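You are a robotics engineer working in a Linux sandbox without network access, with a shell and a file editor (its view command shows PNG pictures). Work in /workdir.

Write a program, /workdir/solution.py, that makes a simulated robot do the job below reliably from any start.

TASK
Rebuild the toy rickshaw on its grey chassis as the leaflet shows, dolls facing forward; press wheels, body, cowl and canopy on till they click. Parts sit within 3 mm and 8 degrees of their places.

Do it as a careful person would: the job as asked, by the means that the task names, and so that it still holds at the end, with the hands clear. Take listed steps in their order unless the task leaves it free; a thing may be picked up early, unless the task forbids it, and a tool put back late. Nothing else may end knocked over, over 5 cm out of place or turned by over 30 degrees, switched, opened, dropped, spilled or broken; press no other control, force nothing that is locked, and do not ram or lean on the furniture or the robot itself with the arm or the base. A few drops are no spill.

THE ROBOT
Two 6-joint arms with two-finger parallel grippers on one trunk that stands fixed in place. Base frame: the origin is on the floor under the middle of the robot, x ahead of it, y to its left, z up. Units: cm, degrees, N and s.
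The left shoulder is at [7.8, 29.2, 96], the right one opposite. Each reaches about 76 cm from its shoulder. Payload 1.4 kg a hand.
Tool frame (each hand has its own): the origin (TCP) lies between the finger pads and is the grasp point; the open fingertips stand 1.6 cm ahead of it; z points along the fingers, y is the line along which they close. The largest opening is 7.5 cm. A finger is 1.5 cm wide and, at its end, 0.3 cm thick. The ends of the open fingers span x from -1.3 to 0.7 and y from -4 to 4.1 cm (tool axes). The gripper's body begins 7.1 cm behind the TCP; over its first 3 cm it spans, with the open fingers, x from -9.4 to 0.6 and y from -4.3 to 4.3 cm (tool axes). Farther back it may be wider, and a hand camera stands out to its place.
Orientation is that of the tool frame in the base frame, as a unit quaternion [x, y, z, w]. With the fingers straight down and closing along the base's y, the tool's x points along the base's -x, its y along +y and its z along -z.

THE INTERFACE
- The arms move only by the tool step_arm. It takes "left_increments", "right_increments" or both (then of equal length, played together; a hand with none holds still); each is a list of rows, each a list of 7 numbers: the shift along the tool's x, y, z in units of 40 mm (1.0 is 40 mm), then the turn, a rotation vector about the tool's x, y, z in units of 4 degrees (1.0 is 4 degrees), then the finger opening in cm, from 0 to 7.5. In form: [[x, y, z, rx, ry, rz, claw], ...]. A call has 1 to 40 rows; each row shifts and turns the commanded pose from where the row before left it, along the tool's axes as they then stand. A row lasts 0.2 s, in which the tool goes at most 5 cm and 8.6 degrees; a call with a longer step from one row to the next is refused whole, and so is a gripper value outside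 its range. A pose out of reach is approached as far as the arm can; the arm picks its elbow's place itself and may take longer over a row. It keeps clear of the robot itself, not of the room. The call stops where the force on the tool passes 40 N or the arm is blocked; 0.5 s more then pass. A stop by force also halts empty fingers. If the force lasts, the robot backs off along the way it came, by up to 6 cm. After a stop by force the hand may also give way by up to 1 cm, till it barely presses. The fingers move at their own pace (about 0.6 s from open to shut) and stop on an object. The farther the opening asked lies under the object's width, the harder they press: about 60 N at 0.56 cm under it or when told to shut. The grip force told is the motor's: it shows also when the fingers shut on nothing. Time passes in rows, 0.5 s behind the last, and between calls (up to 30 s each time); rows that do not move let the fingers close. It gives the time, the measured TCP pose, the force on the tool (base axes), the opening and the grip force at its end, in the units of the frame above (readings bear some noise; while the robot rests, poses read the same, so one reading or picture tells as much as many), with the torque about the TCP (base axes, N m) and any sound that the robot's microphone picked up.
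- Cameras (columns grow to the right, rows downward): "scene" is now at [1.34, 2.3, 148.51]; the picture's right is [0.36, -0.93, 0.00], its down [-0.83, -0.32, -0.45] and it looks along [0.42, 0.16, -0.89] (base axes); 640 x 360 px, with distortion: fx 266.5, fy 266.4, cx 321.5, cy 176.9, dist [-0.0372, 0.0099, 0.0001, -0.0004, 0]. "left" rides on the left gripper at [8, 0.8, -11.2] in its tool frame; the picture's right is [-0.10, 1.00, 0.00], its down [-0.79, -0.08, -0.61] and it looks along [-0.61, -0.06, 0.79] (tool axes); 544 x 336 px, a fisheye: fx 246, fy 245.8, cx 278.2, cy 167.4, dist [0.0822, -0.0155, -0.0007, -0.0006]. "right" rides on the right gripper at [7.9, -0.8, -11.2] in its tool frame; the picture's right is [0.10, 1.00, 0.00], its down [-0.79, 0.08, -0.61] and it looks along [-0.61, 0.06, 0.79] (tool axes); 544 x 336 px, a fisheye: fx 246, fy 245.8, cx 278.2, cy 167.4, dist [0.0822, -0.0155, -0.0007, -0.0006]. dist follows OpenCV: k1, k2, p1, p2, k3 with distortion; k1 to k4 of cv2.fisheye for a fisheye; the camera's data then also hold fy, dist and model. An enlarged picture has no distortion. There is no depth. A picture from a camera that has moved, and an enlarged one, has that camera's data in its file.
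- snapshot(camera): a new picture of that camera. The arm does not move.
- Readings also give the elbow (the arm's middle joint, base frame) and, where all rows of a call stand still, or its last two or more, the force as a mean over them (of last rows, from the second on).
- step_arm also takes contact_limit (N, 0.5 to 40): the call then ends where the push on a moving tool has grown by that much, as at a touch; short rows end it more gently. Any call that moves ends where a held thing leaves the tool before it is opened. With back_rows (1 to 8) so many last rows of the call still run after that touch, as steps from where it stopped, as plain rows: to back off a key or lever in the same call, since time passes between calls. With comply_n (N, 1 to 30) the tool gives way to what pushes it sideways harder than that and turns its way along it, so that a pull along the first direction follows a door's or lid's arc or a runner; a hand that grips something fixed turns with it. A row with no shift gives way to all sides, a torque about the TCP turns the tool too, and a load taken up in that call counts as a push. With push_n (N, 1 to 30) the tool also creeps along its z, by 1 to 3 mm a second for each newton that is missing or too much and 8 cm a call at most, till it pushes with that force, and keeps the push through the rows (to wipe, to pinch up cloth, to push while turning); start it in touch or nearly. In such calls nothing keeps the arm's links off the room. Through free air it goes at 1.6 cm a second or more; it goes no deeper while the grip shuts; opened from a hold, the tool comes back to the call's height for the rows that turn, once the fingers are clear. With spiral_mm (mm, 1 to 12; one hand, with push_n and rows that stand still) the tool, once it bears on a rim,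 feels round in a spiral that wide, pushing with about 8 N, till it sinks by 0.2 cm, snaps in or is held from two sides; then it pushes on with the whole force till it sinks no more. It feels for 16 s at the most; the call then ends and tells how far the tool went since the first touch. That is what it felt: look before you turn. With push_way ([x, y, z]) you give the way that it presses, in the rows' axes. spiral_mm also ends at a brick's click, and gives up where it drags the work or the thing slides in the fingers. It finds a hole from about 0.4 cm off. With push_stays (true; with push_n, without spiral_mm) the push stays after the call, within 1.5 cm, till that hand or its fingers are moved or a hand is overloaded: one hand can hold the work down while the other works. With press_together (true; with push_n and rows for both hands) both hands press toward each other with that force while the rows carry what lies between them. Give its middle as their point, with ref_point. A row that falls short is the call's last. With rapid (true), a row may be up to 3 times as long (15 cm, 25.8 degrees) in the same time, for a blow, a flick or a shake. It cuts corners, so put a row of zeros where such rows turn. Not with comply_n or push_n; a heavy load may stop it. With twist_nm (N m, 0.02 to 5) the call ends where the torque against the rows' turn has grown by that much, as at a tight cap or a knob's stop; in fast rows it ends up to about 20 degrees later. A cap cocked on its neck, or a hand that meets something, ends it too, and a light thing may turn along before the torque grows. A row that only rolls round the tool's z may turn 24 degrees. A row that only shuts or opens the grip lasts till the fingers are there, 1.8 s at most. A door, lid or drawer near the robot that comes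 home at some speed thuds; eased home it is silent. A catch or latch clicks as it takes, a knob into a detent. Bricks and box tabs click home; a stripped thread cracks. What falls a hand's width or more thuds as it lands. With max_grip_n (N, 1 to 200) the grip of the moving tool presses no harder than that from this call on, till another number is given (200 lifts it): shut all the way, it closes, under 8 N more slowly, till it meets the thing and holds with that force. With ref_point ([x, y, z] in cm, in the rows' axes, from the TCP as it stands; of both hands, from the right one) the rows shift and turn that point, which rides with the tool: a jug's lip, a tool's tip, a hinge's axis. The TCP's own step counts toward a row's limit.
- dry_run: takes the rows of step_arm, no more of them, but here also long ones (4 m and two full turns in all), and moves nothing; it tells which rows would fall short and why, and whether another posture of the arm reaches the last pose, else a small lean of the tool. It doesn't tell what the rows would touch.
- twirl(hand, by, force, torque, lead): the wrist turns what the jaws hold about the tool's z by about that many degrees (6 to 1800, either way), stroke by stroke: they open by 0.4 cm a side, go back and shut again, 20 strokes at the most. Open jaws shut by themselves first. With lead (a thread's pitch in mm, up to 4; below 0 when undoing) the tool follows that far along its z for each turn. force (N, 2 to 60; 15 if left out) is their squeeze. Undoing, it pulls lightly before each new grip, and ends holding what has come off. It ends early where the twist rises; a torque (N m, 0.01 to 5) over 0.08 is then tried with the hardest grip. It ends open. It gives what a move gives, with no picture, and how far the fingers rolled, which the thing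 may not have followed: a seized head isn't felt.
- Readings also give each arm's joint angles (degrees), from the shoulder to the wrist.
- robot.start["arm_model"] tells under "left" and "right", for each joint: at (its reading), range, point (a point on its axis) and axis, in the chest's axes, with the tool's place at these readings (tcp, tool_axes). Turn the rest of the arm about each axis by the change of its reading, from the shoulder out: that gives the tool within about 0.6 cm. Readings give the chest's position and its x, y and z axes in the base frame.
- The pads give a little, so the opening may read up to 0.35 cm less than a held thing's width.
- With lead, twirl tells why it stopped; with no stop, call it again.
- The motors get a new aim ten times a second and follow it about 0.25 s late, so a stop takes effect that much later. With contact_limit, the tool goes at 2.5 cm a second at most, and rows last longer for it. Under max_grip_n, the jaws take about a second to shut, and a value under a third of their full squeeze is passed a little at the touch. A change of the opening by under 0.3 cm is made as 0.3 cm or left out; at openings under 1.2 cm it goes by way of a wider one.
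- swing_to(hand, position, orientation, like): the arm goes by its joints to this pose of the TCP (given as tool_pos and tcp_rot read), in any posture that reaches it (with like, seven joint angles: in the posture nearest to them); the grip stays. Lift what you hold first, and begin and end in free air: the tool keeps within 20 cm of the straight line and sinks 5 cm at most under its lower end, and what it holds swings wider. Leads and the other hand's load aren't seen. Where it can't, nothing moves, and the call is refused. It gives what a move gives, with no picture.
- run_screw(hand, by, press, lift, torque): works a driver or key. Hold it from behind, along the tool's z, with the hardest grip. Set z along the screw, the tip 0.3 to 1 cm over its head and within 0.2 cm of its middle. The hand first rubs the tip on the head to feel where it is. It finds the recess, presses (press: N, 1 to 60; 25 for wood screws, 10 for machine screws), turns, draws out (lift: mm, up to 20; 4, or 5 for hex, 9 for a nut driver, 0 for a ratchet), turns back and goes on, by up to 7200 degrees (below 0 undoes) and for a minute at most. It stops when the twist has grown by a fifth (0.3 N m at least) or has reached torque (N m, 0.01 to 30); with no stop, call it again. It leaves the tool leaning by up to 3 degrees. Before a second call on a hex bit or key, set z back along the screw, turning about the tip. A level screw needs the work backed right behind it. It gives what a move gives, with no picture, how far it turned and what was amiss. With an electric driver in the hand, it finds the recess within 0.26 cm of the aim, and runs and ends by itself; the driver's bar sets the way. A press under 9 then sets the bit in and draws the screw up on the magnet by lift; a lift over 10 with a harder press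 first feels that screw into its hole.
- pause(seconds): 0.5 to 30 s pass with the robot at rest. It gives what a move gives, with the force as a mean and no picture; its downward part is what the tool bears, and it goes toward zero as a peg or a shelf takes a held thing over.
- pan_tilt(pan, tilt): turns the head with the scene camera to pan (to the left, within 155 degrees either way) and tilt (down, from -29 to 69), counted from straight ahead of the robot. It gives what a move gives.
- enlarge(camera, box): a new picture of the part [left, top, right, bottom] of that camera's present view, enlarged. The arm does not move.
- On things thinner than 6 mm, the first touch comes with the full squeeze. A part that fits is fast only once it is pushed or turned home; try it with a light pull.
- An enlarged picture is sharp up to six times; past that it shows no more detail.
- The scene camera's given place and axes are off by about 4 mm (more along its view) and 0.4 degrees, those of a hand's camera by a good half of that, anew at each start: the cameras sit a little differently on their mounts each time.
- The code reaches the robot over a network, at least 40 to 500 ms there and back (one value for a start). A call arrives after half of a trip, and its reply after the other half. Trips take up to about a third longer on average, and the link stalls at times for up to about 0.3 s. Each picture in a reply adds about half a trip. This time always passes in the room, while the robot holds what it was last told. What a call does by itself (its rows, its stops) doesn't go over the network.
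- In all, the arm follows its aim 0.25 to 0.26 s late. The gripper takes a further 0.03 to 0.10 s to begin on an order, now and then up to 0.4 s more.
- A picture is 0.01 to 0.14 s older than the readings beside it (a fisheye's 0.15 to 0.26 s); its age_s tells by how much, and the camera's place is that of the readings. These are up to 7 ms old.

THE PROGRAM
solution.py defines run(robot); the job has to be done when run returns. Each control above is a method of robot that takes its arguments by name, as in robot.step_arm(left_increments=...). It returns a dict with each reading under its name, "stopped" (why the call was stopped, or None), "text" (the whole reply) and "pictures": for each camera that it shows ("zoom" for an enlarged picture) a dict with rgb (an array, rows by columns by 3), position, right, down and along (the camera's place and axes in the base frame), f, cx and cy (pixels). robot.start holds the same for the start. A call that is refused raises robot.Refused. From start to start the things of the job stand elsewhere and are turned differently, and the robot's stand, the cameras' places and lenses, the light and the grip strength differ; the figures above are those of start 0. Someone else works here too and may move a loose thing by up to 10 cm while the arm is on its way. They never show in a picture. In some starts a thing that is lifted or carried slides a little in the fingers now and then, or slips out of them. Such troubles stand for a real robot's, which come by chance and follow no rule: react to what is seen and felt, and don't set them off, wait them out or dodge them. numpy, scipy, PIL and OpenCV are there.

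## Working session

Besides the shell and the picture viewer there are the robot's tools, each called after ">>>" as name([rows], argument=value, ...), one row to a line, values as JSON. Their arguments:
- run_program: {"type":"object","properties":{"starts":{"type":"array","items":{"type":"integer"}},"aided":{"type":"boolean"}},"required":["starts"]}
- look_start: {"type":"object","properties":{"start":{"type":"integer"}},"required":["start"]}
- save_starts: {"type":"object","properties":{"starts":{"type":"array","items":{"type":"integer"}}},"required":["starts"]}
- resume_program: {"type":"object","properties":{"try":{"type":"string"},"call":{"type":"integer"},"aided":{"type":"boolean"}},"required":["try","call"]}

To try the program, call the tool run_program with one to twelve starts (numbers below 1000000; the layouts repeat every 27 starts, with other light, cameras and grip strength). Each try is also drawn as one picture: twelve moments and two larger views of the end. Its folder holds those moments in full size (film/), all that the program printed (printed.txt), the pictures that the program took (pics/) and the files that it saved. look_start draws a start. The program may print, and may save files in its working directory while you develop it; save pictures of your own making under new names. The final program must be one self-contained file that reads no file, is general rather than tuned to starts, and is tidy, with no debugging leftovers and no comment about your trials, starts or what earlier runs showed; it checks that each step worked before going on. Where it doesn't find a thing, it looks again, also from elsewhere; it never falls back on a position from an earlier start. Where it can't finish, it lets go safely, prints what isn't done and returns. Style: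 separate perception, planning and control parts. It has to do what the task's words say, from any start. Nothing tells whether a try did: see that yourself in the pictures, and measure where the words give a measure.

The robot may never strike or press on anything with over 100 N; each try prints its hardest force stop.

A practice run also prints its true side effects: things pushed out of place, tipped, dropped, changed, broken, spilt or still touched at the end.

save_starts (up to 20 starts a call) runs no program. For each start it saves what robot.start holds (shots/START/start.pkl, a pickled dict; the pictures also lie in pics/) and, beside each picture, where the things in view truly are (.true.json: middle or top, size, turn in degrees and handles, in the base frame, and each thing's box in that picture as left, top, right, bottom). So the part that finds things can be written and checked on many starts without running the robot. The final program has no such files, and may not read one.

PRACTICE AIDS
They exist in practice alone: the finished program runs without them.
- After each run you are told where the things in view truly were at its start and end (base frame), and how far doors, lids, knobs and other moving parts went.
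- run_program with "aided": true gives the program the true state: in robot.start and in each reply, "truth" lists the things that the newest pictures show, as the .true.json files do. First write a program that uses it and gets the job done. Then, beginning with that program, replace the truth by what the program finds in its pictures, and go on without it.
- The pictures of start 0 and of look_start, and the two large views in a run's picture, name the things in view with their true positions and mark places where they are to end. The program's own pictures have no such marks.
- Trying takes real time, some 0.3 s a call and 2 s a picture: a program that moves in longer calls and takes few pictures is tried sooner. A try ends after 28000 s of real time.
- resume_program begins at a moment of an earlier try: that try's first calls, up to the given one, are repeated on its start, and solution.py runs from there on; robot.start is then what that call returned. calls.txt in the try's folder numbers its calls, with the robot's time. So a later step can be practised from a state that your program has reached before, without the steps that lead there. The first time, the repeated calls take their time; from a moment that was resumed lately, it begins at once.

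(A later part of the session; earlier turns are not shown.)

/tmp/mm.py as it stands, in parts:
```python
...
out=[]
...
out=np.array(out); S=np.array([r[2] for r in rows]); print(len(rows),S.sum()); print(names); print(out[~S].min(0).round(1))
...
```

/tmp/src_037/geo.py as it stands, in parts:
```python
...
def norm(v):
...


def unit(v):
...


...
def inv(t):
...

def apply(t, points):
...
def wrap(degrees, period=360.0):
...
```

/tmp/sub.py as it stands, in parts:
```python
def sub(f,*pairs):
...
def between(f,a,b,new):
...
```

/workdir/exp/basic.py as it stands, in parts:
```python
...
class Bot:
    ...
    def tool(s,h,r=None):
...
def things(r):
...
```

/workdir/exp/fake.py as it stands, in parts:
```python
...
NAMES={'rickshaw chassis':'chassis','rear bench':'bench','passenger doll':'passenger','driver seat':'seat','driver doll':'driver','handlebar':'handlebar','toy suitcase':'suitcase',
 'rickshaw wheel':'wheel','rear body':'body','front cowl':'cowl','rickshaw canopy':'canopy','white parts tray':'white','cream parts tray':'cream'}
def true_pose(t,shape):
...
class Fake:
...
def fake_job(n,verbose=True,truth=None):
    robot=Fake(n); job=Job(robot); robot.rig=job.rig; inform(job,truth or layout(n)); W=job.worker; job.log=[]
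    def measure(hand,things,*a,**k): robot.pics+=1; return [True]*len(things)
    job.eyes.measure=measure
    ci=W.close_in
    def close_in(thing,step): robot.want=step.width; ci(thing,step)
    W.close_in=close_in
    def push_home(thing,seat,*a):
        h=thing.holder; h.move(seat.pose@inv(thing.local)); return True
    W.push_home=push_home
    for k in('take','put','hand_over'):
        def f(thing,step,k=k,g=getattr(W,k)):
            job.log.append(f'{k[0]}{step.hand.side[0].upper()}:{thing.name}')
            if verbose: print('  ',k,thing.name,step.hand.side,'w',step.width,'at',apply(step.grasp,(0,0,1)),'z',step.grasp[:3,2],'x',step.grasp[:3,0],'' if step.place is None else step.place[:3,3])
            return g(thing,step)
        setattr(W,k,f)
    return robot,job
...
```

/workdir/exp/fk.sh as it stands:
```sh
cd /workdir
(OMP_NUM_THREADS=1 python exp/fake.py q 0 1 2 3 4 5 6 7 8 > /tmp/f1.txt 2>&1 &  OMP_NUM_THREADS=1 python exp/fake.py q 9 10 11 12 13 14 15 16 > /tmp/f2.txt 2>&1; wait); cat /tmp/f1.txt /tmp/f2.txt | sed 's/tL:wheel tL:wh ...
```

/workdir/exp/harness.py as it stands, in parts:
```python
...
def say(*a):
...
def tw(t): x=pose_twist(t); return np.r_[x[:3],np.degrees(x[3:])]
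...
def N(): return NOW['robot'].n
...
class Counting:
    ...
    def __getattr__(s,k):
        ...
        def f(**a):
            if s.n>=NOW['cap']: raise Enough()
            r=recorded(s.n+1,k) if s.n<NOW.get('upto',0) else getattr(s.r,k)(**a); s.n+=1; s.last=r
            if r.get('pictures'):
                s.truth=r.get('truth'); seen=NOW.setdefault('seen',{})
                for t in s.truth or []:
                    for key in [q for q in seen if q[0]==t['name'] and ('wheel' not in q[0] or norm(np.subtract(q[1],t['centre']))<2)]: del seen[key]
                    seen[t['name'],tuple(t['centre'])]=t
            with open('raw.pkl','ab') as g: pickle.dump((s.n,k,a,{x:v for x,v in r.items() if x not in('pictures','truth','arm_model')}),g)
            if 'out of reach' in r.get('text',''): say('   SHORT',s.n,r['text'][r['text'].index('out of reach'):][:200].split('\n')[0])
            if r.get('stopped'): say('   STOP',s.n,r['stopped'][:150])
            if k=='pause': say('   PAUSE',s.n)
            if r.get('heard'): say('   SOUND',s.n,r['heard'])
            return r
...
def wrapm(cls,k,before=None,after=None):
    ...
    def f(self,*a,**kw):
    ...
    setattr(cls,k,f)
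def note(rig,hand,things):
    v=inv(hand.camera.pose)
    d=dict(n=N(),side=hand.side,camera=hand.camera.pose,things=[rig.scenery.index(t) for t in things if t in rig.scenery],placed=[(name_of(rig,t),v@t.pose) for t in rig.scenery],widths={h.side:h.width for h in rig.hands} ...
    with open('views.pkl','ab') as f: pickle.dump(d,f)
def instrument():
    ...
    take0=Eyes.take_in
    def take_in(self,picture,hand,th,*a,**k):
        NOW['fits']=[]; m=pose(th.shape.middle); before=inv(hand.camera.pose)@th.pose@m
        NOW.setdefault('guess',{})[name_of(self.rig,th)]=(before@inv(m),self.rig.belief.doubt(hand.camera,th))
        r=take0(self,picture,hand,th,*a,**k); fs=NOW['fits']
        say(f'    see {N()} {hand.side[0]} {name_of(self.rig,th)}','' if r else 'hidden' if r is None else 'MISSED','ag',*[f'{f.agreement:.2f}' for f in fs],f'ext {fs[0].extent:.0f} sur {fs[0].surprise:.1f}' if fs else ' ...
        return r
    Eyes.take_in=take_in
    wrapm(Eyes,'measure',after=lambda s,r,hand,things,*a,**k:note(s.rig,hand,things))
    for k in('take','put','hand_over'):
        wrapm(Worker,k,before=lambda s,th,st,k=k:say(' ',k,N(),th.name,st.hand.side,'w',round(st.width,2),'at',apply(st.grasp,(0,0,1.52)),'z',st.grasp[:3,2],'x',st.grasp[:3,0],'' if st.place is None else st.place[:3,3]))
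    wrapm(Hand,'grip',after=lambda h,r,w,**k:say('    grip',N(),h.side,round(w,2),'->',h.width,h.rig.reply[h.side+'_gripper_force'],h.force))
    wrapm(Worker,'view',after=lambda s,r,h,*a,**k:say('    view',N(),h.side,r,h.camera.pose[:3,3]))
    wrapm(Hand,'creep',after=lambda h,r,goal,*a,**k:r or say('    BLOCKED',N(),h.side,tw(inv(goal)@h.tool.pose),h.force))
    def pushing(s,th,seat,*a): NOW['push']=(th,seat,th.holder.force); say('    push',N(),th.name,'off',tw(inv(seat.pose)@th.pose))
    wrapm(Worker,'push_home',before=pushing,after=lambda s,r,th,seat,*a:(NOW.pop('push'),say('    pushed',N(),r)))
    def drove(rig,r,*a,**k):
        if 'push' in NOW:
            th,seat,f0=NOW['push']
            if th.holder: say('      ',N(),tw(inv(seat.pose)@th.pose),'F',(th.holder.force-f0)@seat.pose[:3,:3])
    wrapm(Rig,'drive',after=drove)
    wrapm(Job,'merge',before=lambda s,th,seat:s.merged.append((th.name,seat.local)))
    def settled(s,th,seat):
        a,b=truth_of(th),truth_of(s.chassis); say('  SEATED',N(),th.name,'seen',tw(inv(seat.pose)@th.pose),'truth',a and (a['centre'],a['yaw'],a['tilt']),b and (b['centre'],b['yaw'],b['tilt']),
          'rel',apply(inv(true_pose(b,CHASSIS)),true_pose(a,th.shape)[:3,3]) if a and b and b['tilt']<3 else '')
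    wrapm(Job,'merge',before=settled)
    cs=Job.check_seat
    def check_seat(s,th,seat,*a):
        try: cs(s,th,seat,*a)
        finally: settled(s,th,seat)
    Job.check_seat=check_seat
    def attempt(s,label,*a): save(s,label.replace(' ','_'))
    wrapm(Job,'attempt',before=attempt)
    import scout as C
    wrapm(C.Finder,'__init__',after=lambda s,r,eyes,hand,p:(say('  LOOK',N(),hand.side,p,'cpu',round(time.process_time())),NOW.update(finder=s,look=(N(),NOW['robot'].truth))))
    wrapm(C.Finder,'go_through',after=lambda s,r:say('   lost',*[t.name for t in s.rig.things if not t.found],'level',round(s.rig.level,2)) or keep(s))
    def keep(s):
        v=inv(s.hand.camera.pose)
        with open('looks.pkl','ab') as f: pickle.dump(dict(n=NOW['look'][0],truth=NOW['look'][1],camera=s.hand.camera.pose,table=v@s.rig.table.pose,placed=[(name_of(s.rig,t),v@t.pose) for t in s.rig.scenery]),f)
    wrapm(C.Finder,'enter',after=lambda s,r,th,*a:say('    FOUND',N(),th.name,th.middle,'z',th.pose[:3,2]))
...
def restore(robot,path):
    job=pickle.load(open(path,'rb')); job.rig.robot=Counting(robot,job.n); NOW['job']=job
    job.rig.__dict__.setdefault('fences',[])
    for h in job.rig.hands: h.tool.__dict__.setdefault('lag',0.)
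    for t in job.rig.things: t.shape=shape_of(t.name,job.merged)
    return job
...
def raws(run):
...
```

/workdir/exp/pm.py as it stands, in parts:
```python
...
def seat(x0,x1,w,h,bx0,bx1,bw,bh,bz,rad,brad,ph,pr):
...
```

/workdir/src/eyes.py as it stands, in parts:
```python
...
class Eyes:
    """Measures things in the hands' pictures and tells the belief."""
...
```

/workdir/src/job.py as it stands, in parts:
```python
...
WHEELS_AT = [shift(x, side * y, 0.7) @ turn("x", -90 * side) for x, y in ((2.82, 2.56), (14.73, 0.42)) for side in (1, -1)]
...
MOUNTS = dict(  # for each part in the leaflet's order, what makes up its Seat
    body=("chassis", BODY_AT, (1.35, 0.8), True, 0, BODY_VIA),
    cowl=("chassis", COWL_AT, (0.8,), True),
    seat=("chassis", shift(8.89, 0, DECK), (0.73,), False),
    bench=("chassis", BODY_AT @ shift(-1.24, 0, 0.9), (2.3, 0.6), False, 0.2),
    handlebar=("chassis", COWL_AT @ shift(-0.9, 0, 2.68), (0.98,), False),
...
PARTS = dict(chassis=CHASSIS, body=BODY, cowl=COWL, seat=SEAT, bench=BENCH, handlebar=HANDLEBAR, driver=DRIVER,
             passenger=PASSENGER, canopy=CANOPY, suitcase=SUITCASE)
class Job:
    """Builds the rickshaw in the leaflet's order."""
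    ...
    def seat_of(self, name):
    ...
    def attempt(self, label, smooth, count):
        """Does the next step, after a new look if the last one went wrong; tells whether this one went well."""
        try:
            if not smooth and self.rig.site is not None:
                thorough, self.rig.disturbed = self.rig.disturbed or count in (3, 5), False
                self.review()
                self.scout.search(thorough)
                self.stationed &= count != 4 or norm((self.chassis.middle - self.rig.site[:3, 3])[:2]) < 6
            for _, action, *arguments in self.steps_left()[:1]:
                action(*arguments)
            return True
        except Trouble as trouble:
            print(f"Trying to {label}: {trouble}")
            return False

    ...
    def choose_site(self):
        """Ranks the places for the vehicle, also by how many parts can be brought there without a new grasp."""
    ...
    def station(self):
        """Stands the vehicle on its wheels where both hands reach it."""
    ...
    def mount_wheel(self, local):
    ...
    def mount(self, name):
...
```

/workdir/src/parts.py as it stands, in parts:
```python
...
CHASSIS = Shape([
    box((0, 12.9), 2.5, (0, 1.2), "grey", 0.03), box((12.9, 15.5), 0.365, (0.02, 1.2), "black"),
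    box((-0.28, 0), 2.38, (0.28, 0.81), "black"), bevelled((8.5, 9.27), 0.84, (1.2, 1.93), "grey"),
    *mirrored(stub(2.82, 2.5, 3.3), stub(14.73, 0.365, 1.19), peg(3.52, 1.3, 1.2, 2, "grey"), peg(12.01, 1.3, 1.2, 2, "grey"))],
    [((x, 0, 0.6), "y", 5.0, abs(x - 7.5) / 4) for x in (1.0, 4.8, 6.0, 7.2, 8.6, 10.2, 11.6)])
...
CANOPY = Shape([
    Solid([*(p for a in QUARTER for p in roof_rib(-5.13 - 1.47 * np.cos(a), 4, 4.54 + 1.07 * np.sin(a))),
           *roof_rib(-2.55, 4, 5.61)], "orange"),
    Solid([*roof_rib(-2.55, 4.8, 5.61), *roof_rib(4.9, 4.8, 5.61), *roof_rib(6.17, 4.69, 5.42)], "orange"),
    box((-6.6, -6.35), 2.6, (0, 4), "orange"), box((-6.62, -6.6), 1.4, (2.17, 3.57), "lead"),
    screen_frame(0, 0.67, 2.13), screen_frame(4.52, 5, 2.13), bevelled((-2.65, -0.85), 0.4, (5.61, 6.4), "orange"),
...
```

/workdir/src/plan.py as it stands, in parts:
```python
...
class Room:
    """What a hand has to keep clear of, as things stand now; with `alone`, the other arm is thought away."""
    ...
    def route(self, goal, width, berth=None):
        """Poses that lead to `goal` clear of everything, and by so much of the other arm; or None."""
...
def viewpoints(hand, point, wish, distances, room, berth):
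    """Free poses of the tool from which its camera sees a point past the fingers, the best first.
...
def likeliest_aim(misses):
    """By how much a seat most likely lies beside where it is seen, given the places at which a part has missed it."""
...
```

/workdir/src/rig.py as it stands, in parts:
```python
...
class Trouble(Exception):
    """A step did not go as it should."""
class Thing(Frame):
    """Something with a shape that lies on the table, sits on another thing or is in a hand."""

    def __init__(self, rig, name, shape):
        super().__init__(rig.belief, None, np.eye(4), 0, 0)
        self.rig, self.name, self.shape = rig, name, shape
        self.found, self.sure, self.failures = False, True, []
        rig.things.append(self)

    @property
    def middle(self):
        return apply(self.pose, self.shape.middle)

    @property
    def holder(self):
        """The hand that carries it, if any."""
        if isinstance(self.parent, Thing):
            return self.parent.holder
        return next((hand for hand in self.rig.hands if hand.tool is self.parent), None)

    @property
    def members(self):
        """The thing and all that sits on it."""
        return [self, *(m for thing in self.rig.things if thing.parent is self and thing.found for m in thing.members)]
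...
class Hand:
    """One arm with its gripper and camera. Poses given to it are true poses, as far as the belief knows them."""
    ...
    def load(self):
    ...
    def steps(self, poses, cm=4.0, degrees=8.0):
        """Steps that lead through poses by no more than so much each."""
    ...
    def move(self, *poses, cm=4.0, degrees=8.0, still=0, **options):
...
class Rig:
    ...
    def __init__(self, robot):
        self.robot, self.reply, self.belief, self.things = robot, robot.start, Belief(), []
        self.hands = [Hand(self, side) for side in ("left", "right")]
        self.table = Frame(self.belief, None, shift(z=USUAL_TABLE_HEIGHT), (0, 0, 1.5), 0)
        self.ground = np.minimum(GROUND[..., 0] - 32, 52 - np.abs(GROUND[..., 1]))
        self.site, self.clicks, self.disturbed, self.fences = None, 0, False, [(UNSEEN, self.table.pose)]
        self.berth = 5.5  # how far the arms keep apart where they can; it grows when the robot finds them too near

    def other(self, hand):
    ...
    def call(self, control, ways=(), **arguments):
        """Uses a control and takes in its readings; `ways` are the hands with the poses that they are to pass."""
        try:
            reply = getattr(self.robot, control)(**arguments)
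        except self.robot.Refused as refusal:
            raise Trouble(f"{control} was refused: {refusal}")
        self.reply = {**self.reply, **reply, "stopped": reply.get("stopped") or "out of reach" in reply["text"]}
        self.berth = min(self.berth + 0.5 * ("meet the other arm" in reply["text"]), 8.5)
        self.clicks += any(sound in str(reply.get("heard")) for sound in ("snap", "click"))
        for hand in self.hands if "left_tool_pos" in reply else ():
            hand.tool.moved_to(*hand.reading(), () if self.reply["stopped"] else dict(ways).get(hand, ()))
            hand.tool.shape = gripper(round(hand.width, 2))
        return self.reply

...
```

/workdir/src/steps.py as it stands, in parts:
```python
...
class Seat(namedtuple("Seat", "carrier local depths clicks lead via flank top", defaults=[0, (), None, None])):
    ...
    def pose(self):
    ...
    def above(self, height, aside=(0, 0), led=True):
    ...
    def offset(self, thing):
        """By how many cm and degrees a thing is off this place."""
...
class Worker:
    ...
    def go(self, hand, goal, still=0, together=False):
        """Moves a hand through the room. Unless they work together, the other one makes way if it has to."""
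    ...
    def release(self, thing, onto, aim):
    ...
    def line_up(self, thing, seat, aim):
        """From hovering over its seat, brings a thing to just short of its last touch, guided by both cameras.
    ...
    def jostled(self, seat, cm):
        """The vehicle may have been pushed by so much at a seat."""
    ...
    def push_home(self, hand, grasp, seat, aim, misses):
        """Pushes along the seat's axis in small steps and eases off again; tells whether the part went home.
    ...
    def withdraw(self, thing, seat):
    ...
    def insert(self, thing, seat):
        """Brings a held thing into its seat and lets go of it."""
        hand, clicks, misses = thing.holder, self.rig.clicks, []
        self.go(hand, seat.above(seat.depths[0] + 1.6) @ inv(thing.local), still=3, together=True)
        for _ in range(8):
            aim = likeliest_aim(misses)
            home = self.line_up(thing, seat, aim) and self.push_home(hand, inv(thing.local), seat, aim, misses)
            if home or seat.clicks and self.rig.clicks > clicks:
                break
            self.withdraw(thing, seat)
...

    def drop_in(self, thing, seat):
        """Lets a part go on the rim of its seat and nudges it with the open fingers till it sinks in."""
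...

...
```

```bash
cd /workdir; python - <<'EOF'
import sys; sys.path.insert(0,'/workdir/exp')
from harness import *
R=raws('runs/037_start2')
for n in (440,441,442,443,444,450,475,476,495,496,497,498):
    k,a,r=R[n]; print(n,np.round(a['left_increments'][0],3),len(a['left_increments']),r['left_tool_pos'],r['left_joint angles'],r['left_contact_force'],r['left_moment'],r['left_width'])
print(R[444][2]['text'][:1500])
for n in range(724,752):
    k,a,r=R[n]
    if k=='step_arm' and n>738: print(n,r['left_tool_pos'],r['left_joint angles'],r['left_contact_force'],r['left_moment'],r['left_width'],r.get('heard'))
EOF
```

```text
440 [0.03 0.   0.04 0.   0.   0.   0.  ] 1 [39.21, 20.95, 80.38] [25.8, 22.0, 0.0, 123.8, 24.9, 126.2, 82.8] [-0.1, 0.1, 3.7] [-0.05, 0.12, 0.01] 5.39
441 [0.03 0.   0.04 0.   0.   0.   0.  ] 1 [39.25, 20.96, 80.33] [25.9, 22.2, 0.0, 123.7, 24.9, 126.5, 82.8] [-0.7, 0.9, 7.4] [-0.12, 0.08, 0.0] 5.39
442 [0.03 0.   0.04 0.   0.   0.   0.  ] 1 [39.26, 20.97, 80.34] [25.9, 22.2, 0.0, 123.7, 24.9, 126.5, 82.8] [-0.6, 0.2, 6.2] [-0.09, 0.11, 0.0] 5.39
443 [0.03 0.   0.04 0.   0.   0.   0.  ] 1 [39.26, 20.98, 80.34] [25.9, 22.3, 0.0, 123.7, 24.9, 126.6, 82.8] [-1.2, 0.5, 6.4] [-0.1, 0.11, 0.0] 5.39
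444 [0.03 0.   0.04 0.   0.   0.   0.  ] 1 [39.26, 20.94, 80.36] [25.9, 22.3, 0.0, 123.7, 24.9, 126.6, 82.8] [-1.1, -0.1, 6.7] [-0.14, 0.12, -0.04] 5.39
450 [0.03 0.   0.04 0.   0.   0.   0.  ] 1 [39.29, 20.94, 80.36] [25.9, 22.3, 0.0, 123.7, 24.8, 126.6, 82.8] [-1.1, 0.1, 6.8] [-0.11, 0.11, 0.01] 5.39
475 [0.03 0.   0.04 0.   0.   0.   0.  ] 1 [39.35, 21.04, 80.37] [25.9, 22.3, 0.0, 123.7, 24.6, 127.0, 82.8] [0.1, -0.9, 7.0] [-0.09, 0.14, 0.0] 5.39
476 [-0.14 -0.01 -0.17 -0.01 -0.03  0.    0.  ] 8 [39.23, 21.1, 87.08] [25.9, 13.4, 0.0, 117.5, 39.9, 126.9, 82.8] [0.9, -0.1, 0.0] [-0.03, 0.01, -0.03] 5.39
495 [0.03 0.   0.04 0.   0.   0.   0.  ] 1 [39.26, 21.4, 80.21] [25.5, 22.8, 0.0, 123.2, 25.9, 127.1, 84.1] [-2.0, -2.2, 12.5] [-0.17, 0.09, -0.03] 5.39
496 [0.03 0.   0.04 0.   0.   0.   0.  ] 1 [39.27, 21.41, 80.21] [25.5, 22.8, 0.0, 123.2, 25.9, 127.1, 84.1] [-1.6, -1.0, 11.2] [-0.16, 0.09, -0.05] 5.39
497 [0.03 0.   0.04 0.   0.   0.   0.  ] 1 [39.3, 21.43, 80.2] [25.4, 22.9, 0.0, 123.2, 25.8, 127.2, 84.0] [-2.1, -1.5, 13.3] [-0.17, 0.12, -0.02] 5.39
498 [0.03 0.   0.04 0.   0.   0.   0.  ] 1 [39.31, 21.44, 80.21] [25.5, 22.9, 0.0, 123.2, 25.8, 127.2, 84.0] [-2.7, -1.1, 11.8] [-0.17, 0.13, -0.04] 5.39
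clock: 630.6
left_tool_pos: [39.26, 20.94, 80.36]
left_tcp_rot: [-0.472, 0.821, 0.12, 0.298]
left_contact_force: [-1.1, -0.1, 6.7]
left_moment: [-0.14, 0.12, -0.04]
left_width: 5.39
left_gripper_force: 59.3
left_joint angles: [25.9, 22.3, 0.0, 123.7, 24.9, 126.6, 82.8]
left_elbow: [16.77, 24.81, 120.4]
right_tool_pos: [42.74, 11.15, 84.43]
right_tcp_rot: [0.879, -0.166, -0.14, -0.424]
right_contact_force: [-0.7, -0.6, 0.2]
right_moment: [0.01, 0.01, 0.01]
right_width: 6.0
right_gripper_force: 0.0
right_joint angles: [39.8, 41.3, 0.0, 95.3, 8.1, 47.4, -104.6]
right_elbow: [20.91, -17.61, 115.79]
left joints allow a turn about the tool's z of: [0.0, 0.0]
chest position: [0.0, 0.0, 96.02]
chest axes: [[1.0, 0.0, 0.0001], [0.0, 1.0, 0.0], [-0.0001, 0.0, 1.0]]
739 [39.2, 23.36, 81.08] [23.7, 22.2, 0.0, 122.4, 30.5, 129.9, 90.7] [0.8, -0.9, -0.1] [0.05, -0.03, -0.01] 5.39 None
742 [39.23, 23.35, 80.91] [23.8, 22.4, 0.0, 122.5, 30.1, 129.9, 90.7] [0.0, -0.6, 0.1] [0.02, 0.0, 0.01] 5.39 None
743 [39.25, 23.33, 80.68] [23.7, 22.8, 0.0, 122.6, 29.6, 129.9, 90.5] [-0.5, -0.3, 0.6] [-0.01, 0.02, 0.01] 5.39 None
744 [39.23, 23.35, 80.44] [23.7, 23.1, 0.0, 122.9, 28.9, 129.9, 90.5] [-0.5, 0.1, -0.2] [0.02, -0.01, -0.01] 5.39 None
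745 [39.27, 23.31, 80.28] [23.7, 23.4, 0.0, 122.9, 28.7, 129.9, 90.5] [0.5, -1.3, 0.2] [0.02, -0.02, 0.01] 5.39 None
746 [39.27, 23.33, 80.26] [23.8, 23.5, 0.0, 122.9, 28.6, 129.9, 90.5] [-0.9, 0.0, 5.3] [-0.01, 0.13, 0.01] 5.39 None
747 [39.27, 23.38, 80.15] [23.8, 23.7, 0.0, 122.9, 28.4, 130.2, 90.4] [-1.3, -1.8, 10.1] [-0.1, 0.21, 0.04] 5.39 None
748 [39.25, 23.39, 80.12] [23.9, 23.8, 0.0, 123.0, 28.3, 130.4, 90.5] [-1.6, -1.9, 12.0] [-0.13, 0.22, 0.0] 5.39 None
749 [39.28, 23.43, 80.02] [24.0, 24.1, 0.0, 123.0, 28.2, 130.8, 90.5] [-3.2, -2.7, 16.0] [-0.18, 0.2, 0.02] 5.39 None
750 [39.28, 23.47, 79.93] [24.0, 24.3, 0.0, 123.0, 28.0, 130.9, 90.4] [-3.8, -4.2, 18.8] [-0.26, 0.23, 0.01] 5.39 snap
751 [39.4, 23.9, 80.06] [23.2, 23.8, 0.0, 123.3, 27.4, 131.0, 89.4] [-1.3, -1.1, 5.3] [-0.13, 0.09, -0.04] 5.39 None
```

```bash
cd /workdir; python - <<'EOF'
import sys,re; sys.path.insert(0,'/workdir/exp')
from harness import *
from collections import Counter
for s in (0,1,2,3,4,6):
    R=raws(f'runs/037_start{s}'); c=Counter(); z=[]
    for n,(k,a,r) in R.items():
        for m in re.finditer(r"(left|right) joints allow a turn about the tool's z of: \[(.*?), (.*?)\]",r['text']):
            c[k]+=1
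            if abs(float(m[2]))<3 and abs(float(m[3]))<3: z.append(f'{n}{m[1][0]}')
    print(s,dict(c),len(R),' '.join(z)[:700])
print([k for k in R[500][2]])
EOF
```

```text
0 {'step_arm': 455} 837 
1 {'step_arm': 534} 677 
2 {'step_arm': 862} 1088 441l 442l 443l 444l 445l 446l 447l 448l 449l 450l 451l 452l 453l 454l 455l 456l 457l 458l 459l 460l 461l 462l 463l 464l 465l 466l 467l 468l 469l 470l 471l 472l 473l 474l 475l 551l 552l 553l 554l 555l 556l 557l 558l 559l 560l 561l 562l 563l 564l 565l 566l 567l 568l 569l 570l 571l 572l 573l 574l 575l 576l 577l 578l 579l 580l 581l 582l 583l 584l 607l 608l 609l 610l 611l 612l 613l 614l 615l 616l 617l 618l 619l 620l 621l 622l 623l 624l 625l 626l 627l 628l 629l 630l 631l 632l 633l 634l 635l 636l 637l 638l 639l 669l 670l 671l 672l 673l 674l 675l 676l 677l 678l 679l 680l 681l 682l 683l 684l 685l 686l 687l 688l 689l 690l 691l 692l 693l 694l 695l 696l 697l 698l 699l 700l
3 {'step_arm': 697} 866 
4 {'step_arm': 715} 963 597l 600l 601l 602l 605l 606l 607l 610l 611l 612l 615l 616l 617l 620l 621l 622l 625l 626l 627l 630l 631l 632l 639l 640l 641l 644l 645l 646l 649l 650l 651l 654l 655l 656l 659l 660l 661l 664l 665l 666l 669l 670l 671l 674l 675l 676l
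6 {'step_arm': 447} 651 
['stopped', 'text', 'clock', 'left_tool_pos', 'left_tcp_rot', 'left_contact_force', 'left_mean force', 'left_moment', 'left_width', 'left_gripper_force', 'left_joint angles', 'left_elbow', 'right_tool_pos', 'right_tcp_rot', 'right_contact_force', 'right_mean force', 'right_moment', 'right_width', 'right_gripper_force', 'right_joint angles', 'right_elbow', "left joints allow a turn about the tool's z of", 'chest position', 'chest axes']
```

```bash
cd /workdir; cat > /tmp/e2.py <<'EOF'
exec(open('/tmp/sub.py').read())
sub('src/rig.py',
('''        self.berth = 5.5  # how far the arms keep apart where they can; it grows when the robot finds them too near
''','''        self.cramps = 0  # how often the robot has lately found its arms too near each other
'''),
('''    @property
    def scenery(self):''','''    @property
    def berth(self):
        """How far the arms keep apart where they can."""
        return min(5.5 + self.cramps, 8.5)

    @property
    def scenery(self):'''),
('''        self.reply = {**self.reply, **reply, "stopped": reply.get("stopped") or "out of reach" in reply["text"]}
        self.berth = min(self.berth + 0.5 * ("meet the other arm" in reply["text"]), 8.5)
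''','''        cramped = "meet the other arm" in reply["text"] or any(not np.any(span) for key, span in reply.items() if "allow a turn" in key)
        self.reply = {**self.reply, **reply, "stopped": reply.get("stopped") or cramped or "out of reach" in reply["text"]}
        self.cramps += cramped
'''))
between('src/steps.py','        hand, clicks, misses = thing.holder','    def drop_in','''        hand, rig, misses = thing.holder, self.rig, []
        self.go(hand, seat.above(seat.depths[0] + 1.6) @ inv(thing.local), still=3, together=True)
        clicks, cramps = rig.clicks, rig.cramps
        for _ in range(8):
            aim = likeliest_aim(misses)
            home = self.line_up(thing, seat, aim) and self.push_home(hand, inv(thing.local), seat, aim, misses)
            if home or seat.clicks and rig.clicks > clicks:
                self.release(thing, seat.carrier, hand.aim)
                self.jostled(seat, 0.08)
                return
            self.withdraw(thing, seat)
            if rig.cramps > cramps and not seat.carrier.holder:
                raise Trouble("the arms are too near each other")
        thing.failures.append((hand, inv(thing.local)))
        raise Trouble(f"the {thing.name} does not go home")

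''')
sub('src/job.py',
('''                action(*arguments)
            return True''','''                action(*arguments)
            self.rig.cramps = 0
            return True'''))
sub('exp/harness.py',
('''    def pushing(s,th,seat,*a): NOW['push']=(th,seat,th.holder.force); say('    push',N(),th.name,'off',tw(inv(seat.pose)@th.pose))
''','''    def pushing(s,h,g,seat,*a): NOW['push']=(h,g,seat,h.force); say('    push',N(),h.load and h.load.name,'off',tw(inv(seat.pose)@h.tool.pose@inv(g)))
'''),
('''            th,seat,f0=NOW['push']
            if th.holder: say('      ',N(),tw(inv(seat.pose)@th.pose),'F',(th.holder.force-f0)@seat.pose[:3,:3])
''','''            h,g,seat,f0=NOW['push']
            say('      ',N(),tw(inv(seat.pose)@h.tool.pose@inv(g)),'F',(h.force-f0)@seat.pose[:3,:3])
'''),
('''    cs=Job.check_seat
    def check_seat(s,th,seat,*a):
        try: cs(s,th,seat,*a)
        finally: settled(s,th,seat)
    Job.check_seat=check_seat
''','''    cs=Job.check_seats
    def check_seats(s,*ths,**k):
        try: return cs(s,*ths,**k)
        finally:
            say('  SEATS',N(),*[f"{n[:3]} {'LOST ' if not p.found else ''}{s.seat_of(n).offset(p)[0]:.2f}/{s.seat_of(n).offset(p)[1]:.0f}" for n,p in s.parts.items() if n!='chassis' and p in s.rig.things and isinstance(p.parent,Thing)],'TRUE',true_offsets())
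    Job.check_seats=check_seats
    v0=Eyes.verify
    def verify(s,views,th,play):
        NOW['fits']=[]; log=NOW['vfits']=[]; r=v0(s,views,th,play); say('    verify',N(),th.name,'MISSED' if r is False else r,*[f'{f.agreement:.2f}/{f.extent:.0f}' for f in log[:2*len(views)]]); return r
    Eyes.verify=verify
    wrapm(Eyes,'fit',after=lambda s,r,*a,**k:NOW.setdefault('vfits',[]).append(r))
    wrapm(Eyes,'take_in',before=lambda *a:len(NOW.get('vfits',[]))>50 and NOW['vfits'].clear(),after=lambda s,r,pic,hand,th:note(s.rig,hand,[th],pic))
    wrapm(Eyes,'find_swung',after=lambda s,r,pic,th:say('    SWUNG',N(),th.name,r))
    wrapm(Worker,'look_at_seat',after=lambda s,r,h,th,seat:th.name=='canopy' and say('    CANOPY',N(),tw(inv(seat.pose)@th.pose),true_offsets()))
    for k in('let_down','get_free','make_way'): wrapm(Worker,k,before=lambda s,x,*a,k=k:say('   ',k,N(),getattr(x,'side',None) or x.name))
    hp=Hand.picture
    def picture(h,*a): r=hp(h,*a); r.n=N(); return r
    Hand.picture=picture
'''),
('''    wrapm(Eyes,'measure',after=lambda s,r,hand,things,*a,**k:note(s.rig,hand,things))
''',''),
('''def note(rig,hand,things):
''','''HOMES=dict(seat=(8.89,0,2.8),bench=(1.9,0,4.12),handlebar=(11.11,0,4.35),driver=(8.89,0,5.23),passenger=(2.28,0,5.44),canopy=(6.33,0,7.1),suitcase=(4.58,0,10.31))
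def true_offsets():
    T={NAMES.get(t['name']):t for t in NOW['robot'].truth or []}; c=T.get('chassis')
    if not c or c['tilt']>10: return ''
    M=inv(true_pose(c,CHASSIS)); out=[]
    for n,home in HOMES.items():
        if n in T:
            e=apply(M,np.array(T[n]['centre']))-home; y=wrap(T[n]['yaw']-c['yaw'],360/PARTS[n].alike)
            if norm(e)<8: out.append(n[:3]+(f' {e.round(1)}' if norm(e)>.19 else '')+f' y{y:.0f}'+(f" t{T[n]['tilt']:.0f}" if T[n]['tilt']>1 else ''))
    return ' '.join(out)
def note(rig,hand,things,pic):
'''),
('d=dict(n=N(),side=hand.side','d=dict(n=pic.n,side=hand.side'),
('''            if k=='pause': say''','''            if any(not np.any(v) for q,v in r.items() if 'allow a turn' in q): say('   SHORT',s.n,'cramped')
            if k=='pause': say'''),
('''    job.rig.__dict__.setdefault('fences',[])
''','''    job.rig.__dict__.setdefault('cramps',0)
'''))
sub('exp/fake.py',
('''    job.eyes.measure=measure
''','''    job.eyes.measure=measure; job.eyes.take_in=job.eyes.verify=lambda *a:True; Hand.picture=lambda *a:None; job.scout.face=lambda *a:None
'''),
('''    def push_home(thing,seat,*a):
        h=thing.holder; h.move(seat.pose@inv(thing.local)); return True
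''','''    def push_home(h,g,seat,*a):
        h.move(seat.pose@g); return True
    ls=W.look_at_seat
    def look_at_seat(h,th,seat):
        if not th.holder: th.local=seat.local
        return ls(h,th,seat)
    W.look_at_seat=look_at_seat
    vw=W.view
    def view(*a,**k):
        r=vw(*a,**k); job.log+=['NOVIEW']*(not r); return r
    W.view=view
'''),
('''robot=Fake(n); job=Job(robot); robot.rig=job.rig;''','''robot=Fake(n); job=Job(robot); robot.rig=job.rig; del job.rig.things[-4:];'''))
EOF
python /tmp/e2.py; cat exp/show.py | head -30; bash exp/fk.sh
```

```text
"""show.py RUN N...  overlays of the belief on the pictures of these calls -> /tmp/a.png"""
import sys,json,glob; sys.path.insert(0,'/workdir/exp')
from harness import *
import cv2
def rundir(r): return glob.glob(f'/workdir/runs/*{r}')[-1] if '_' not in r[:1] else r
def views(run):
    V={}
    with open(run+'/views.pkl','rb') as f:
        while True:
            try: d=pickle.load(f); V[d['n']]=d
            except EOFError: return V
def picture(run,n,cam='*'):
    calls=[int(l.split()[0]) for l in open(run+'/calls.txt') if 'enlarge' in l or 'snapshot' in l]
    fs=sorted((f for f in glob.glob(f'{run}/pics/*.png') if '/000_' not in f),key=lambda f:int(f.split('/')[-1].split('_')[0]))
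    f=fs[calls.index(n)-len(calls)] if n else f'{run}/pics/000_{cam}.png'; d=json.load(open(f[:-4]+'.json')); d['rgb']=cv2.imread(f)[...,::-1].copy(); return Picture(d)
CACHE={}
def placed(d):
    out=[]
    for n,t in d['placed']:
        key=(n,len(d['merged']) if n=='chassis' else 0)
        if n.startswith('tool'): sh=gripper(round(d['widths'][n[5:]],2))
        else: sh=CACHE[key]=CACHE.get(key) or shape_of(n,d['merged'])
        out.append((sh,t))
    return out
def overlay(p,P,idx,k=1,gain=.7):
    im=cv2.resize((255*(p.rgb[...,::-1]/255.)**gain).astype(np.uint8),None,fx=k,fy=k,interpolation=cv2.INTER_CUBIC)
    for i in idx:
        o=Outline(p,*P[i],[x for j,x in enumerate(P) if j!=i],500)
        if not len(o): continue
        o.search(3); gap,m=o.match(np.zeros(len(o)),1.5)
The rickshaw is built.
0 [34. 14.] 0 mem 225 cpu 38 sim 461 calls 259 pics 121 tR:ch tL:wheel tL:wheel pR:ch tR:ch tL:wheel tL:wheel pR:ch tL:body tL:cowl tL:seat tL:bench tR:hb hL:hb tR:drv pR:drv tR:drv tL:pas tR:can tR:su 
1 [39.  4.] -80 mem 237 cpu 25 sim 333 calls 188 pics 76 tR:ch tL:wheel tL:wheel pR:ch tR:ch tL:wheel tL:wheel pR:ch tL:body tR:cowl tR:seat NOVIEW tL:bench tR:hb pR:hb tR:hb pR:hb tR:hb TROUBLE the right hand has no free way
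The rickshaw is built.
2 [39. 21.] 80 mem 277 cpu 35 sim 510 calls 278 pics 127 tL:ch pL:ch tR:ch tL:wheel tL:wheel pR:ch tR:ch tL:wheel tL:wheel pR:ch tL:ch pL:ch tL:body tL:cowl NOVIEW tL:seat NOVIEW tL:bench tR:hb hL:hb hR:hb tR:drv tL:pas tR:can tR:su 
The rickshaw is built.
3 [45.  7.] -120 mem 277 cpu 36 sim 475 calls 271 pics 121 tR:ch tL:wheel tL:wheel pR:ch tR:ch tL:wheel tL:wheel pR:ch tL:ch pL:ch tL:body tR:cowl tR:seat tL:bench tR:hb tR:drv pR:drv tR:drv tL:pas tR:can tR:su 
The rickshaw is built.
4 [27.  5.] -100 mem 277 cpu 41 sim 470 calls 262 pics 121 tL:ch pL:ch tR:ch tL:wheel tL:wheel pR:ch tR:ch tL:wheel tL:wheel pR:ch tL:body NOVIEW tR:cowl tR:seat tL:bench NOVIEW tR:hb NOVIEW tR:drv pR:drv tL:drv tL:pas NOVIEW tR:can tR:su 
The rickshaw is built.
5 [43. 13.] -180 mem 277 cpu 44 sim 543 calls 308 pics 129 tR:ch tL:wheel tL:wheel pR:ch tR:ch tL:wheel tL:wheel pR:ch tL:ch pL:ch tL:body tL:cowl tR:seat tL:bench tR:hb pR:hb tR:hb tR:drv tR:drv tR:drv pR:drv tL:drv tL:pas pL:pas tL:pas tR:can tL:su 
The rickshaw is built.
6 [34.  8.] 160 mem 279 cpu 40 sim 470 calls 247 pics 121 tR:ch tL:wheel tL:wheel pR:ch tR:ch tL:wheel tL:wheel pR:ch tL:body tR:cowl tR:seat tL:bench tR:hb hL:hb tR:drv tL:pas tR:can tR:su tR:su tR:su tR:su 
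The rickshaw is built.
7 [38.  8.] -60 mem 290 cpu 38 sim 446 calls 249 pics 118 tR:ch tL:wheel tL:wheel pR:ch tR:ch tL:wheel tL:wheel pR:ch tL:body NOVIEW tR:cowl tR:seat NOVIEW tL:bench tR:hb tR:drv pR:drv tR:drv tL:pas NOVIEW tR:can tR:su 
The rickshaw is built.
8 [35.  9.] 60 mem 292 cpu 33 sim 459 calls 250 pics 118 tL:ch pL:ch tR:ch tL:wheel tL:wheel pR:ch tR:ch tL:wheel tL:wheel pR:ch tL:body tL:cowl NOVIEW tL:seat tL:bench tR:hb tR:drv tL:pas tR:can tR:su 
The rickshaw is built.
9 [37.  6.] 180 mem 231 cpu 29 sim 448 calls 251 pics 118 tL:ch pL:ch tR:ch tL:wheel tL:wheel pR:ch tR:ch tL:wheel tL:wheel pR:ch tL:body tR:cowl tR:seat tL:bench tR:hb tR:drv tL:pas tR:can tR:su 
The rickshaw is built.
10 [37.  5.] -40 mem 243 cpu 34 sim 452 calls 252 pics 118 tL:ch pL:ch tR:ch tL:wheel tL:wheel pR:ch tR:ch tL:wheel tL:wheel pR:ch tL:body NOVIEW tR:cowl tR:seat tL:bench tR:hb tR:drv tL:pas tR:can tR:su 
The rickshaw is built.
11 [34.  7.] 160 mem 249 cpu 34 sim 482 calls 268 pics 121 tL:ch pL:ch tR:ch tL:wheel tL:wheel pR:ch tR:ch tL:wheel tL:wheel pR:ch tL:body tR:cowl tR:seat tL:bench tR:hb tR:drv pR:drv tR:drv tL:pas tR:can tR:su 
12 [38.  8.] 180 mem 258 cpu 27 sim 423 calls 236 pics 111 tL:ch pL:ch tR:ch tL:wheel tL:wheel pR:ch tR:ch tL:wheel tL:wheel pR:ch tL:body tR:cowl tR:seat tL:bench tR:hb tR:drv tL:pas tR:can TROUBLE no grasp of the su will do
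The rickshaw is built.
13 [37.  6.] -40 mem 268 cpu 32 sim 425 calls 235 pics 115 tR:ch tL:wheel tL:wheel pR:ch tR:ch tL:wheel tL:wheel pR:ch tL:body NOVIEW tR:cowl tR:seat tL:bench tR:hb tR:drv tL:pas tR:can tR:su 
The rickshaw is built.
14 [37.  3.] -60 mem 276 cpu 49 sim 449 calls 261 pics 121 tR:ch tL:wheel tL:wheel pR:ch tR:ch tL:wheel tL:wheel pR:ch tL:body NOVIEW tR:cowl NOVIEW tR:seat NOVIEW tL:bench tR:can pR:can tR:hb pR:hb tR:hb tR:drv tL:pas NOVIEW tL:can tR:su 
The rickshaw is built.
15 [37.  3.] -100 mem 287 cpu 43 sim 496 calls 283 pics 124 tL:ch pL:ch tR:ch tL:wheel tL:wheel pR:ch tR:ch tL:wheel tL:wheel pR:ch tL:ch pL:ch tL:body tR:cowl tR:seat tL:bench tR:hb NOVIEW tR:drv pR:drv tL:drv tL:pas tR:can tR:su 
The rickshaw is built.
16 [33.  6.] -180 mem 287 cpu 41 sim 459 calls 260 pics 121 tR:ch tL:wheel tL:wheel pR:ch tR:ch tL:wheel tL:wheel pR:ch tL:body tR:cowl tR:seat tL:bench tR:hb hL:hb tR:drv pR:drv tL:drv tL:pas tR:can tR:su 
```

```bash
cd /workdir; cat > /tmp/t1.py <<'EOF'
import sys; sys.path.insert(0,'/workdir/exp')
from fake import *
import steps
for n in map(int,sys.argv[1:]):
    robot,job=fake_job(n,False); job.choose_site(); W=job.worker
    def view(hand,point,wish,distances=(18,22,27),keep_off=None):
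        room,later=Room(hand),Room(hand); later.mate=np.vstack([later.mate,keep_off]); out=[]; go=None
        for berth in (5.5,4.5,3.5,2.5,1.7):
            G=[g for g,_ in zip(viewpoints(hand,point,wish,distances,later,berth),range(3))]
            ok=[bool(room.route(g,hand.width,berth)) for g in G]
            s=unit(point-apply(G[0],hand.camera.local[:3,3])) if G else None
            out.append(f"{berth}:{''.join('+' if o else '-' for o in ok)}"+(f" w{wish(s[None])[0]:.1f} d{norm(point-apply(G[0],hand.camera.local[:3,3])):.0f}" if G else ''))
            if go is None and any(ok): go=room.route(G[ok.index(True)],hand.width,berth)
        m=job.rig.other(hand); print(n,m.load.name,hand.side[0],'z',m.tool.pose[:3,2],'x',m.tool.pose[:3,0],*out,flush=True)
        if go: hand.move(*go)
    W.view=view
    for w in WHEELS_AT: job.mount_wheel(w)
    job.station()
    for m in MOUNTS: job.mount(m)
EOF
(OMP_NUM_THREADS=1 python /tmp/t1.py 4 > /tmp/f1.txt 2>&1 & OMP_NUM_THREADS=1 python /tmp/t1.py 14 > /tmp/f2.txt 2>&1; wait); cat /tmp/f1.txt /tmp/f2.txt | sed -E 's/ +/ /g' | cut -c1-200; cat /tmp/mm.py | head -40
```

```text
4 body r z [ 0.03 0.15 -0.99] x [0.17 0.97 0.16] 5.5: 4.5: 3.5: 2.5: 1.7:
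4 cowl l z [ 0.05 0.3 -0.95] x [-0.17 -0.94 -0.31] 5.5: 4.5:++ w5.9 d27 3.5:+++ w4.7 d27 2.5:+++ w4.7 d27 1.7:+++ w4.3 d27
4 seat l z [ 0.03 0.15 -0.99] x [-0.17 -0.97 -0.16] 5.5: 4.5: 3.5:+ w8.4 d27 2.5:+++ w8.4 d27 1.7:+++ w7.7 d27
4 bench r z [ 0.03 0.15 -0.99] x [0.17 0.97 0.16] 5.5: 4.5: 3.5: 2.5:++ w5.7 d27 1.7:+++ w5.7 d27
4 handlebar l z [-0. 0. -1.] x [-0.17 -0.98 -0. ] 5.5: 4.5: 3.5: 2.5:++ w7.0 d27 1.7:+++ w7.0 d27
4 driver r z [-0.03 -0.15 -0.99] x [ 0.17 0.97 -0.16] 5.5: 4.5:+ w6.0 d27 3.5:+++ w7.2 d27 2.5:+++ w7.2 d27 1.7:+++ w8.0 d22
4 passenger r z [ 0.03 0.15 -0.99] x [0.17 0.97 0.16] 5.5: 4.5: 3.5: 2.5:+ w6.8 d27 1.7:++ w6.8 d27
4 canopy l z [ 0.03 0.15 -0.99] x [-0.17 -0.97 -0.16] 5.5: 4.5: 3.5:+++ w6.3 d27 2.5:+++ w4.3 d27 1.7:+++ w4.3 d27
4 suitcase l z [ 0.03 0.15 -0.99] x [-0.17 -0.97 -0.16] 5.5:++ w4.2 d27 4.5:+++ w4.2 d27 3.5:+++ w6.1 d22 2.5:+++ w5.0 d22 1.7:+++ w5.0 d22
14 body r z [-0. 0. -1.] x [-0.5 0.87 0. ] 5.5: 4.5: 3.5: 2.5: 1.7:+++ w5.4 d27
14 cowl l z [-0.08 0.14 -0.99] x [ 0.49 -0.86 -0.16] 5.5: 4.5: 3.5: 2.5:+++ w3.8 d27 1.7:+++ w3.8 d27
14 seat l z [-0.08 0.14 -0.99] x [ 0.49 -0.86 -0.16] 5.5: 4.5: 3.5: 2.5:+++ w6.3 d27 1.7:+++ w6.3 d27
14 bench r z [-0. 0. -1.] x [-0.5 0.87 0. ] 5.5: 4.5: 3.5:+++ w6.3 d27 2.5:+++ w6.5 d27 1.7:+++ w8.0 d27
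14 handlebar l z [-0.4 0.7 -0.59] x [-0.29 0.51 0.81] 5.5:+++ w2.2 d27 4.5:+++ w3.2 d22 3.5:+++ w2.3 d22 2.5:+++ w2.3 d22 1.7:+++ w2.2 d22
14 driver l z [ 0.08 -0.14 -0.99] x [-0.49 0.86 -0.16] 5.5: 4.5:+++ w6.8 d27 3.5:+++ w7.3 d27 2.5:+++ w6.8 d22 1.7:+++ w6.8 d22
14 passenger r z [-0. 0. -1.] x [-0.5 0.87 0. ] 5.5: 4.5: 3.5: 2.5:++ w7.0 d27 1.7:+++ w7.0 d27
14 canopy l z [-0.08 0.14 -0.99] x [ 0.49 -0.86 -0.16] 5.5: 4.5: 3.5:++ w5.0 d27 2.5:++ w5.0 d27 1.7:+++ w5.0 d27
14 suitcase l z [ 0.14 0.08 -0.99] x [-0.86 -0.49 -0.16] 5.5:+ w6.0 d27 4.5:+++ w2.4 d27 3.5:+++ w2.4 d27 2.5:+++ w2.4 d27 1.7:+++ w2.4 d27
exec(open('/tmp/off.py').read())
import glob
from scipy.spatial.distance import cdist
job=load('037_1',0); H=job.rig.hands
rows=[]
for d in sorted(glob.glob('/workdir/runs/0[23]*_start*')):
    if not os.path.exists(d+'/raw.pkl'): continue
    st=sorted(glob.glob(d+'/state_*.pkl'))
    for n,(k,a,r) in raws(d).items():
        if 'left_tool_pos' not in r or k!='step_arm': continue
        P=[pose(r[s+'_tool_pos'],Rotation.from_quat(r[s+'_tcp_rot']).as_matrix()) for s in('left','right')]
        short='meet the other arm' in r['text']
        if norm((P[0]-P[1])[:3,3])<45 or short: rows.append((d[-11:],n,short,P,[r['left_width'],r['right_width']],[np.array(r[s+'_joint angles'])[JOINTS] for s in('left','right')]))
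pickle.dump(rows,open('/tmp/mm.pkl','wb'))
kind=np.array([0]*(len(HAND)-27)+[1]*20+[2]*4+[3,4,5]+[6]*4+[7]*4); names='finger body bracket cam motor1 motor2 upper fore'.split()
out=[]
for d,n,short,P,w,q in rows:
    A,B=(arm_spheres(h,p,j,x) for h,p,j,x in zip(H,P,q,w)); G=cdist(A[:,:3],B[:,:3])-A[:,3:]-B[:,3]
    M=np.array([[G[kind==i][:,kind==j].min() for j in range(8)] for i in range(8)]); out.append(np.minimum(M,M.T))
out=np.array(out); S=np.array([r[2] for r in rows]); print(len(rows),S.sum()); print(names); print(out[~S].min(0).round(1))
last=None
for r,M in zip(rows,out):
    if r[2] and (last is None or np.abs(M-last).max()>1.5):
        last=M; o=np.argsort(np.where(np.triu(np.ones((8,8)))>0,M,99),None)[:5]; print(r[0],r[1],np.round(r[4],1),*[f'{names[i//8]}-{names[i%8]} {M.flat[i]:.1f}' for i in o])
```

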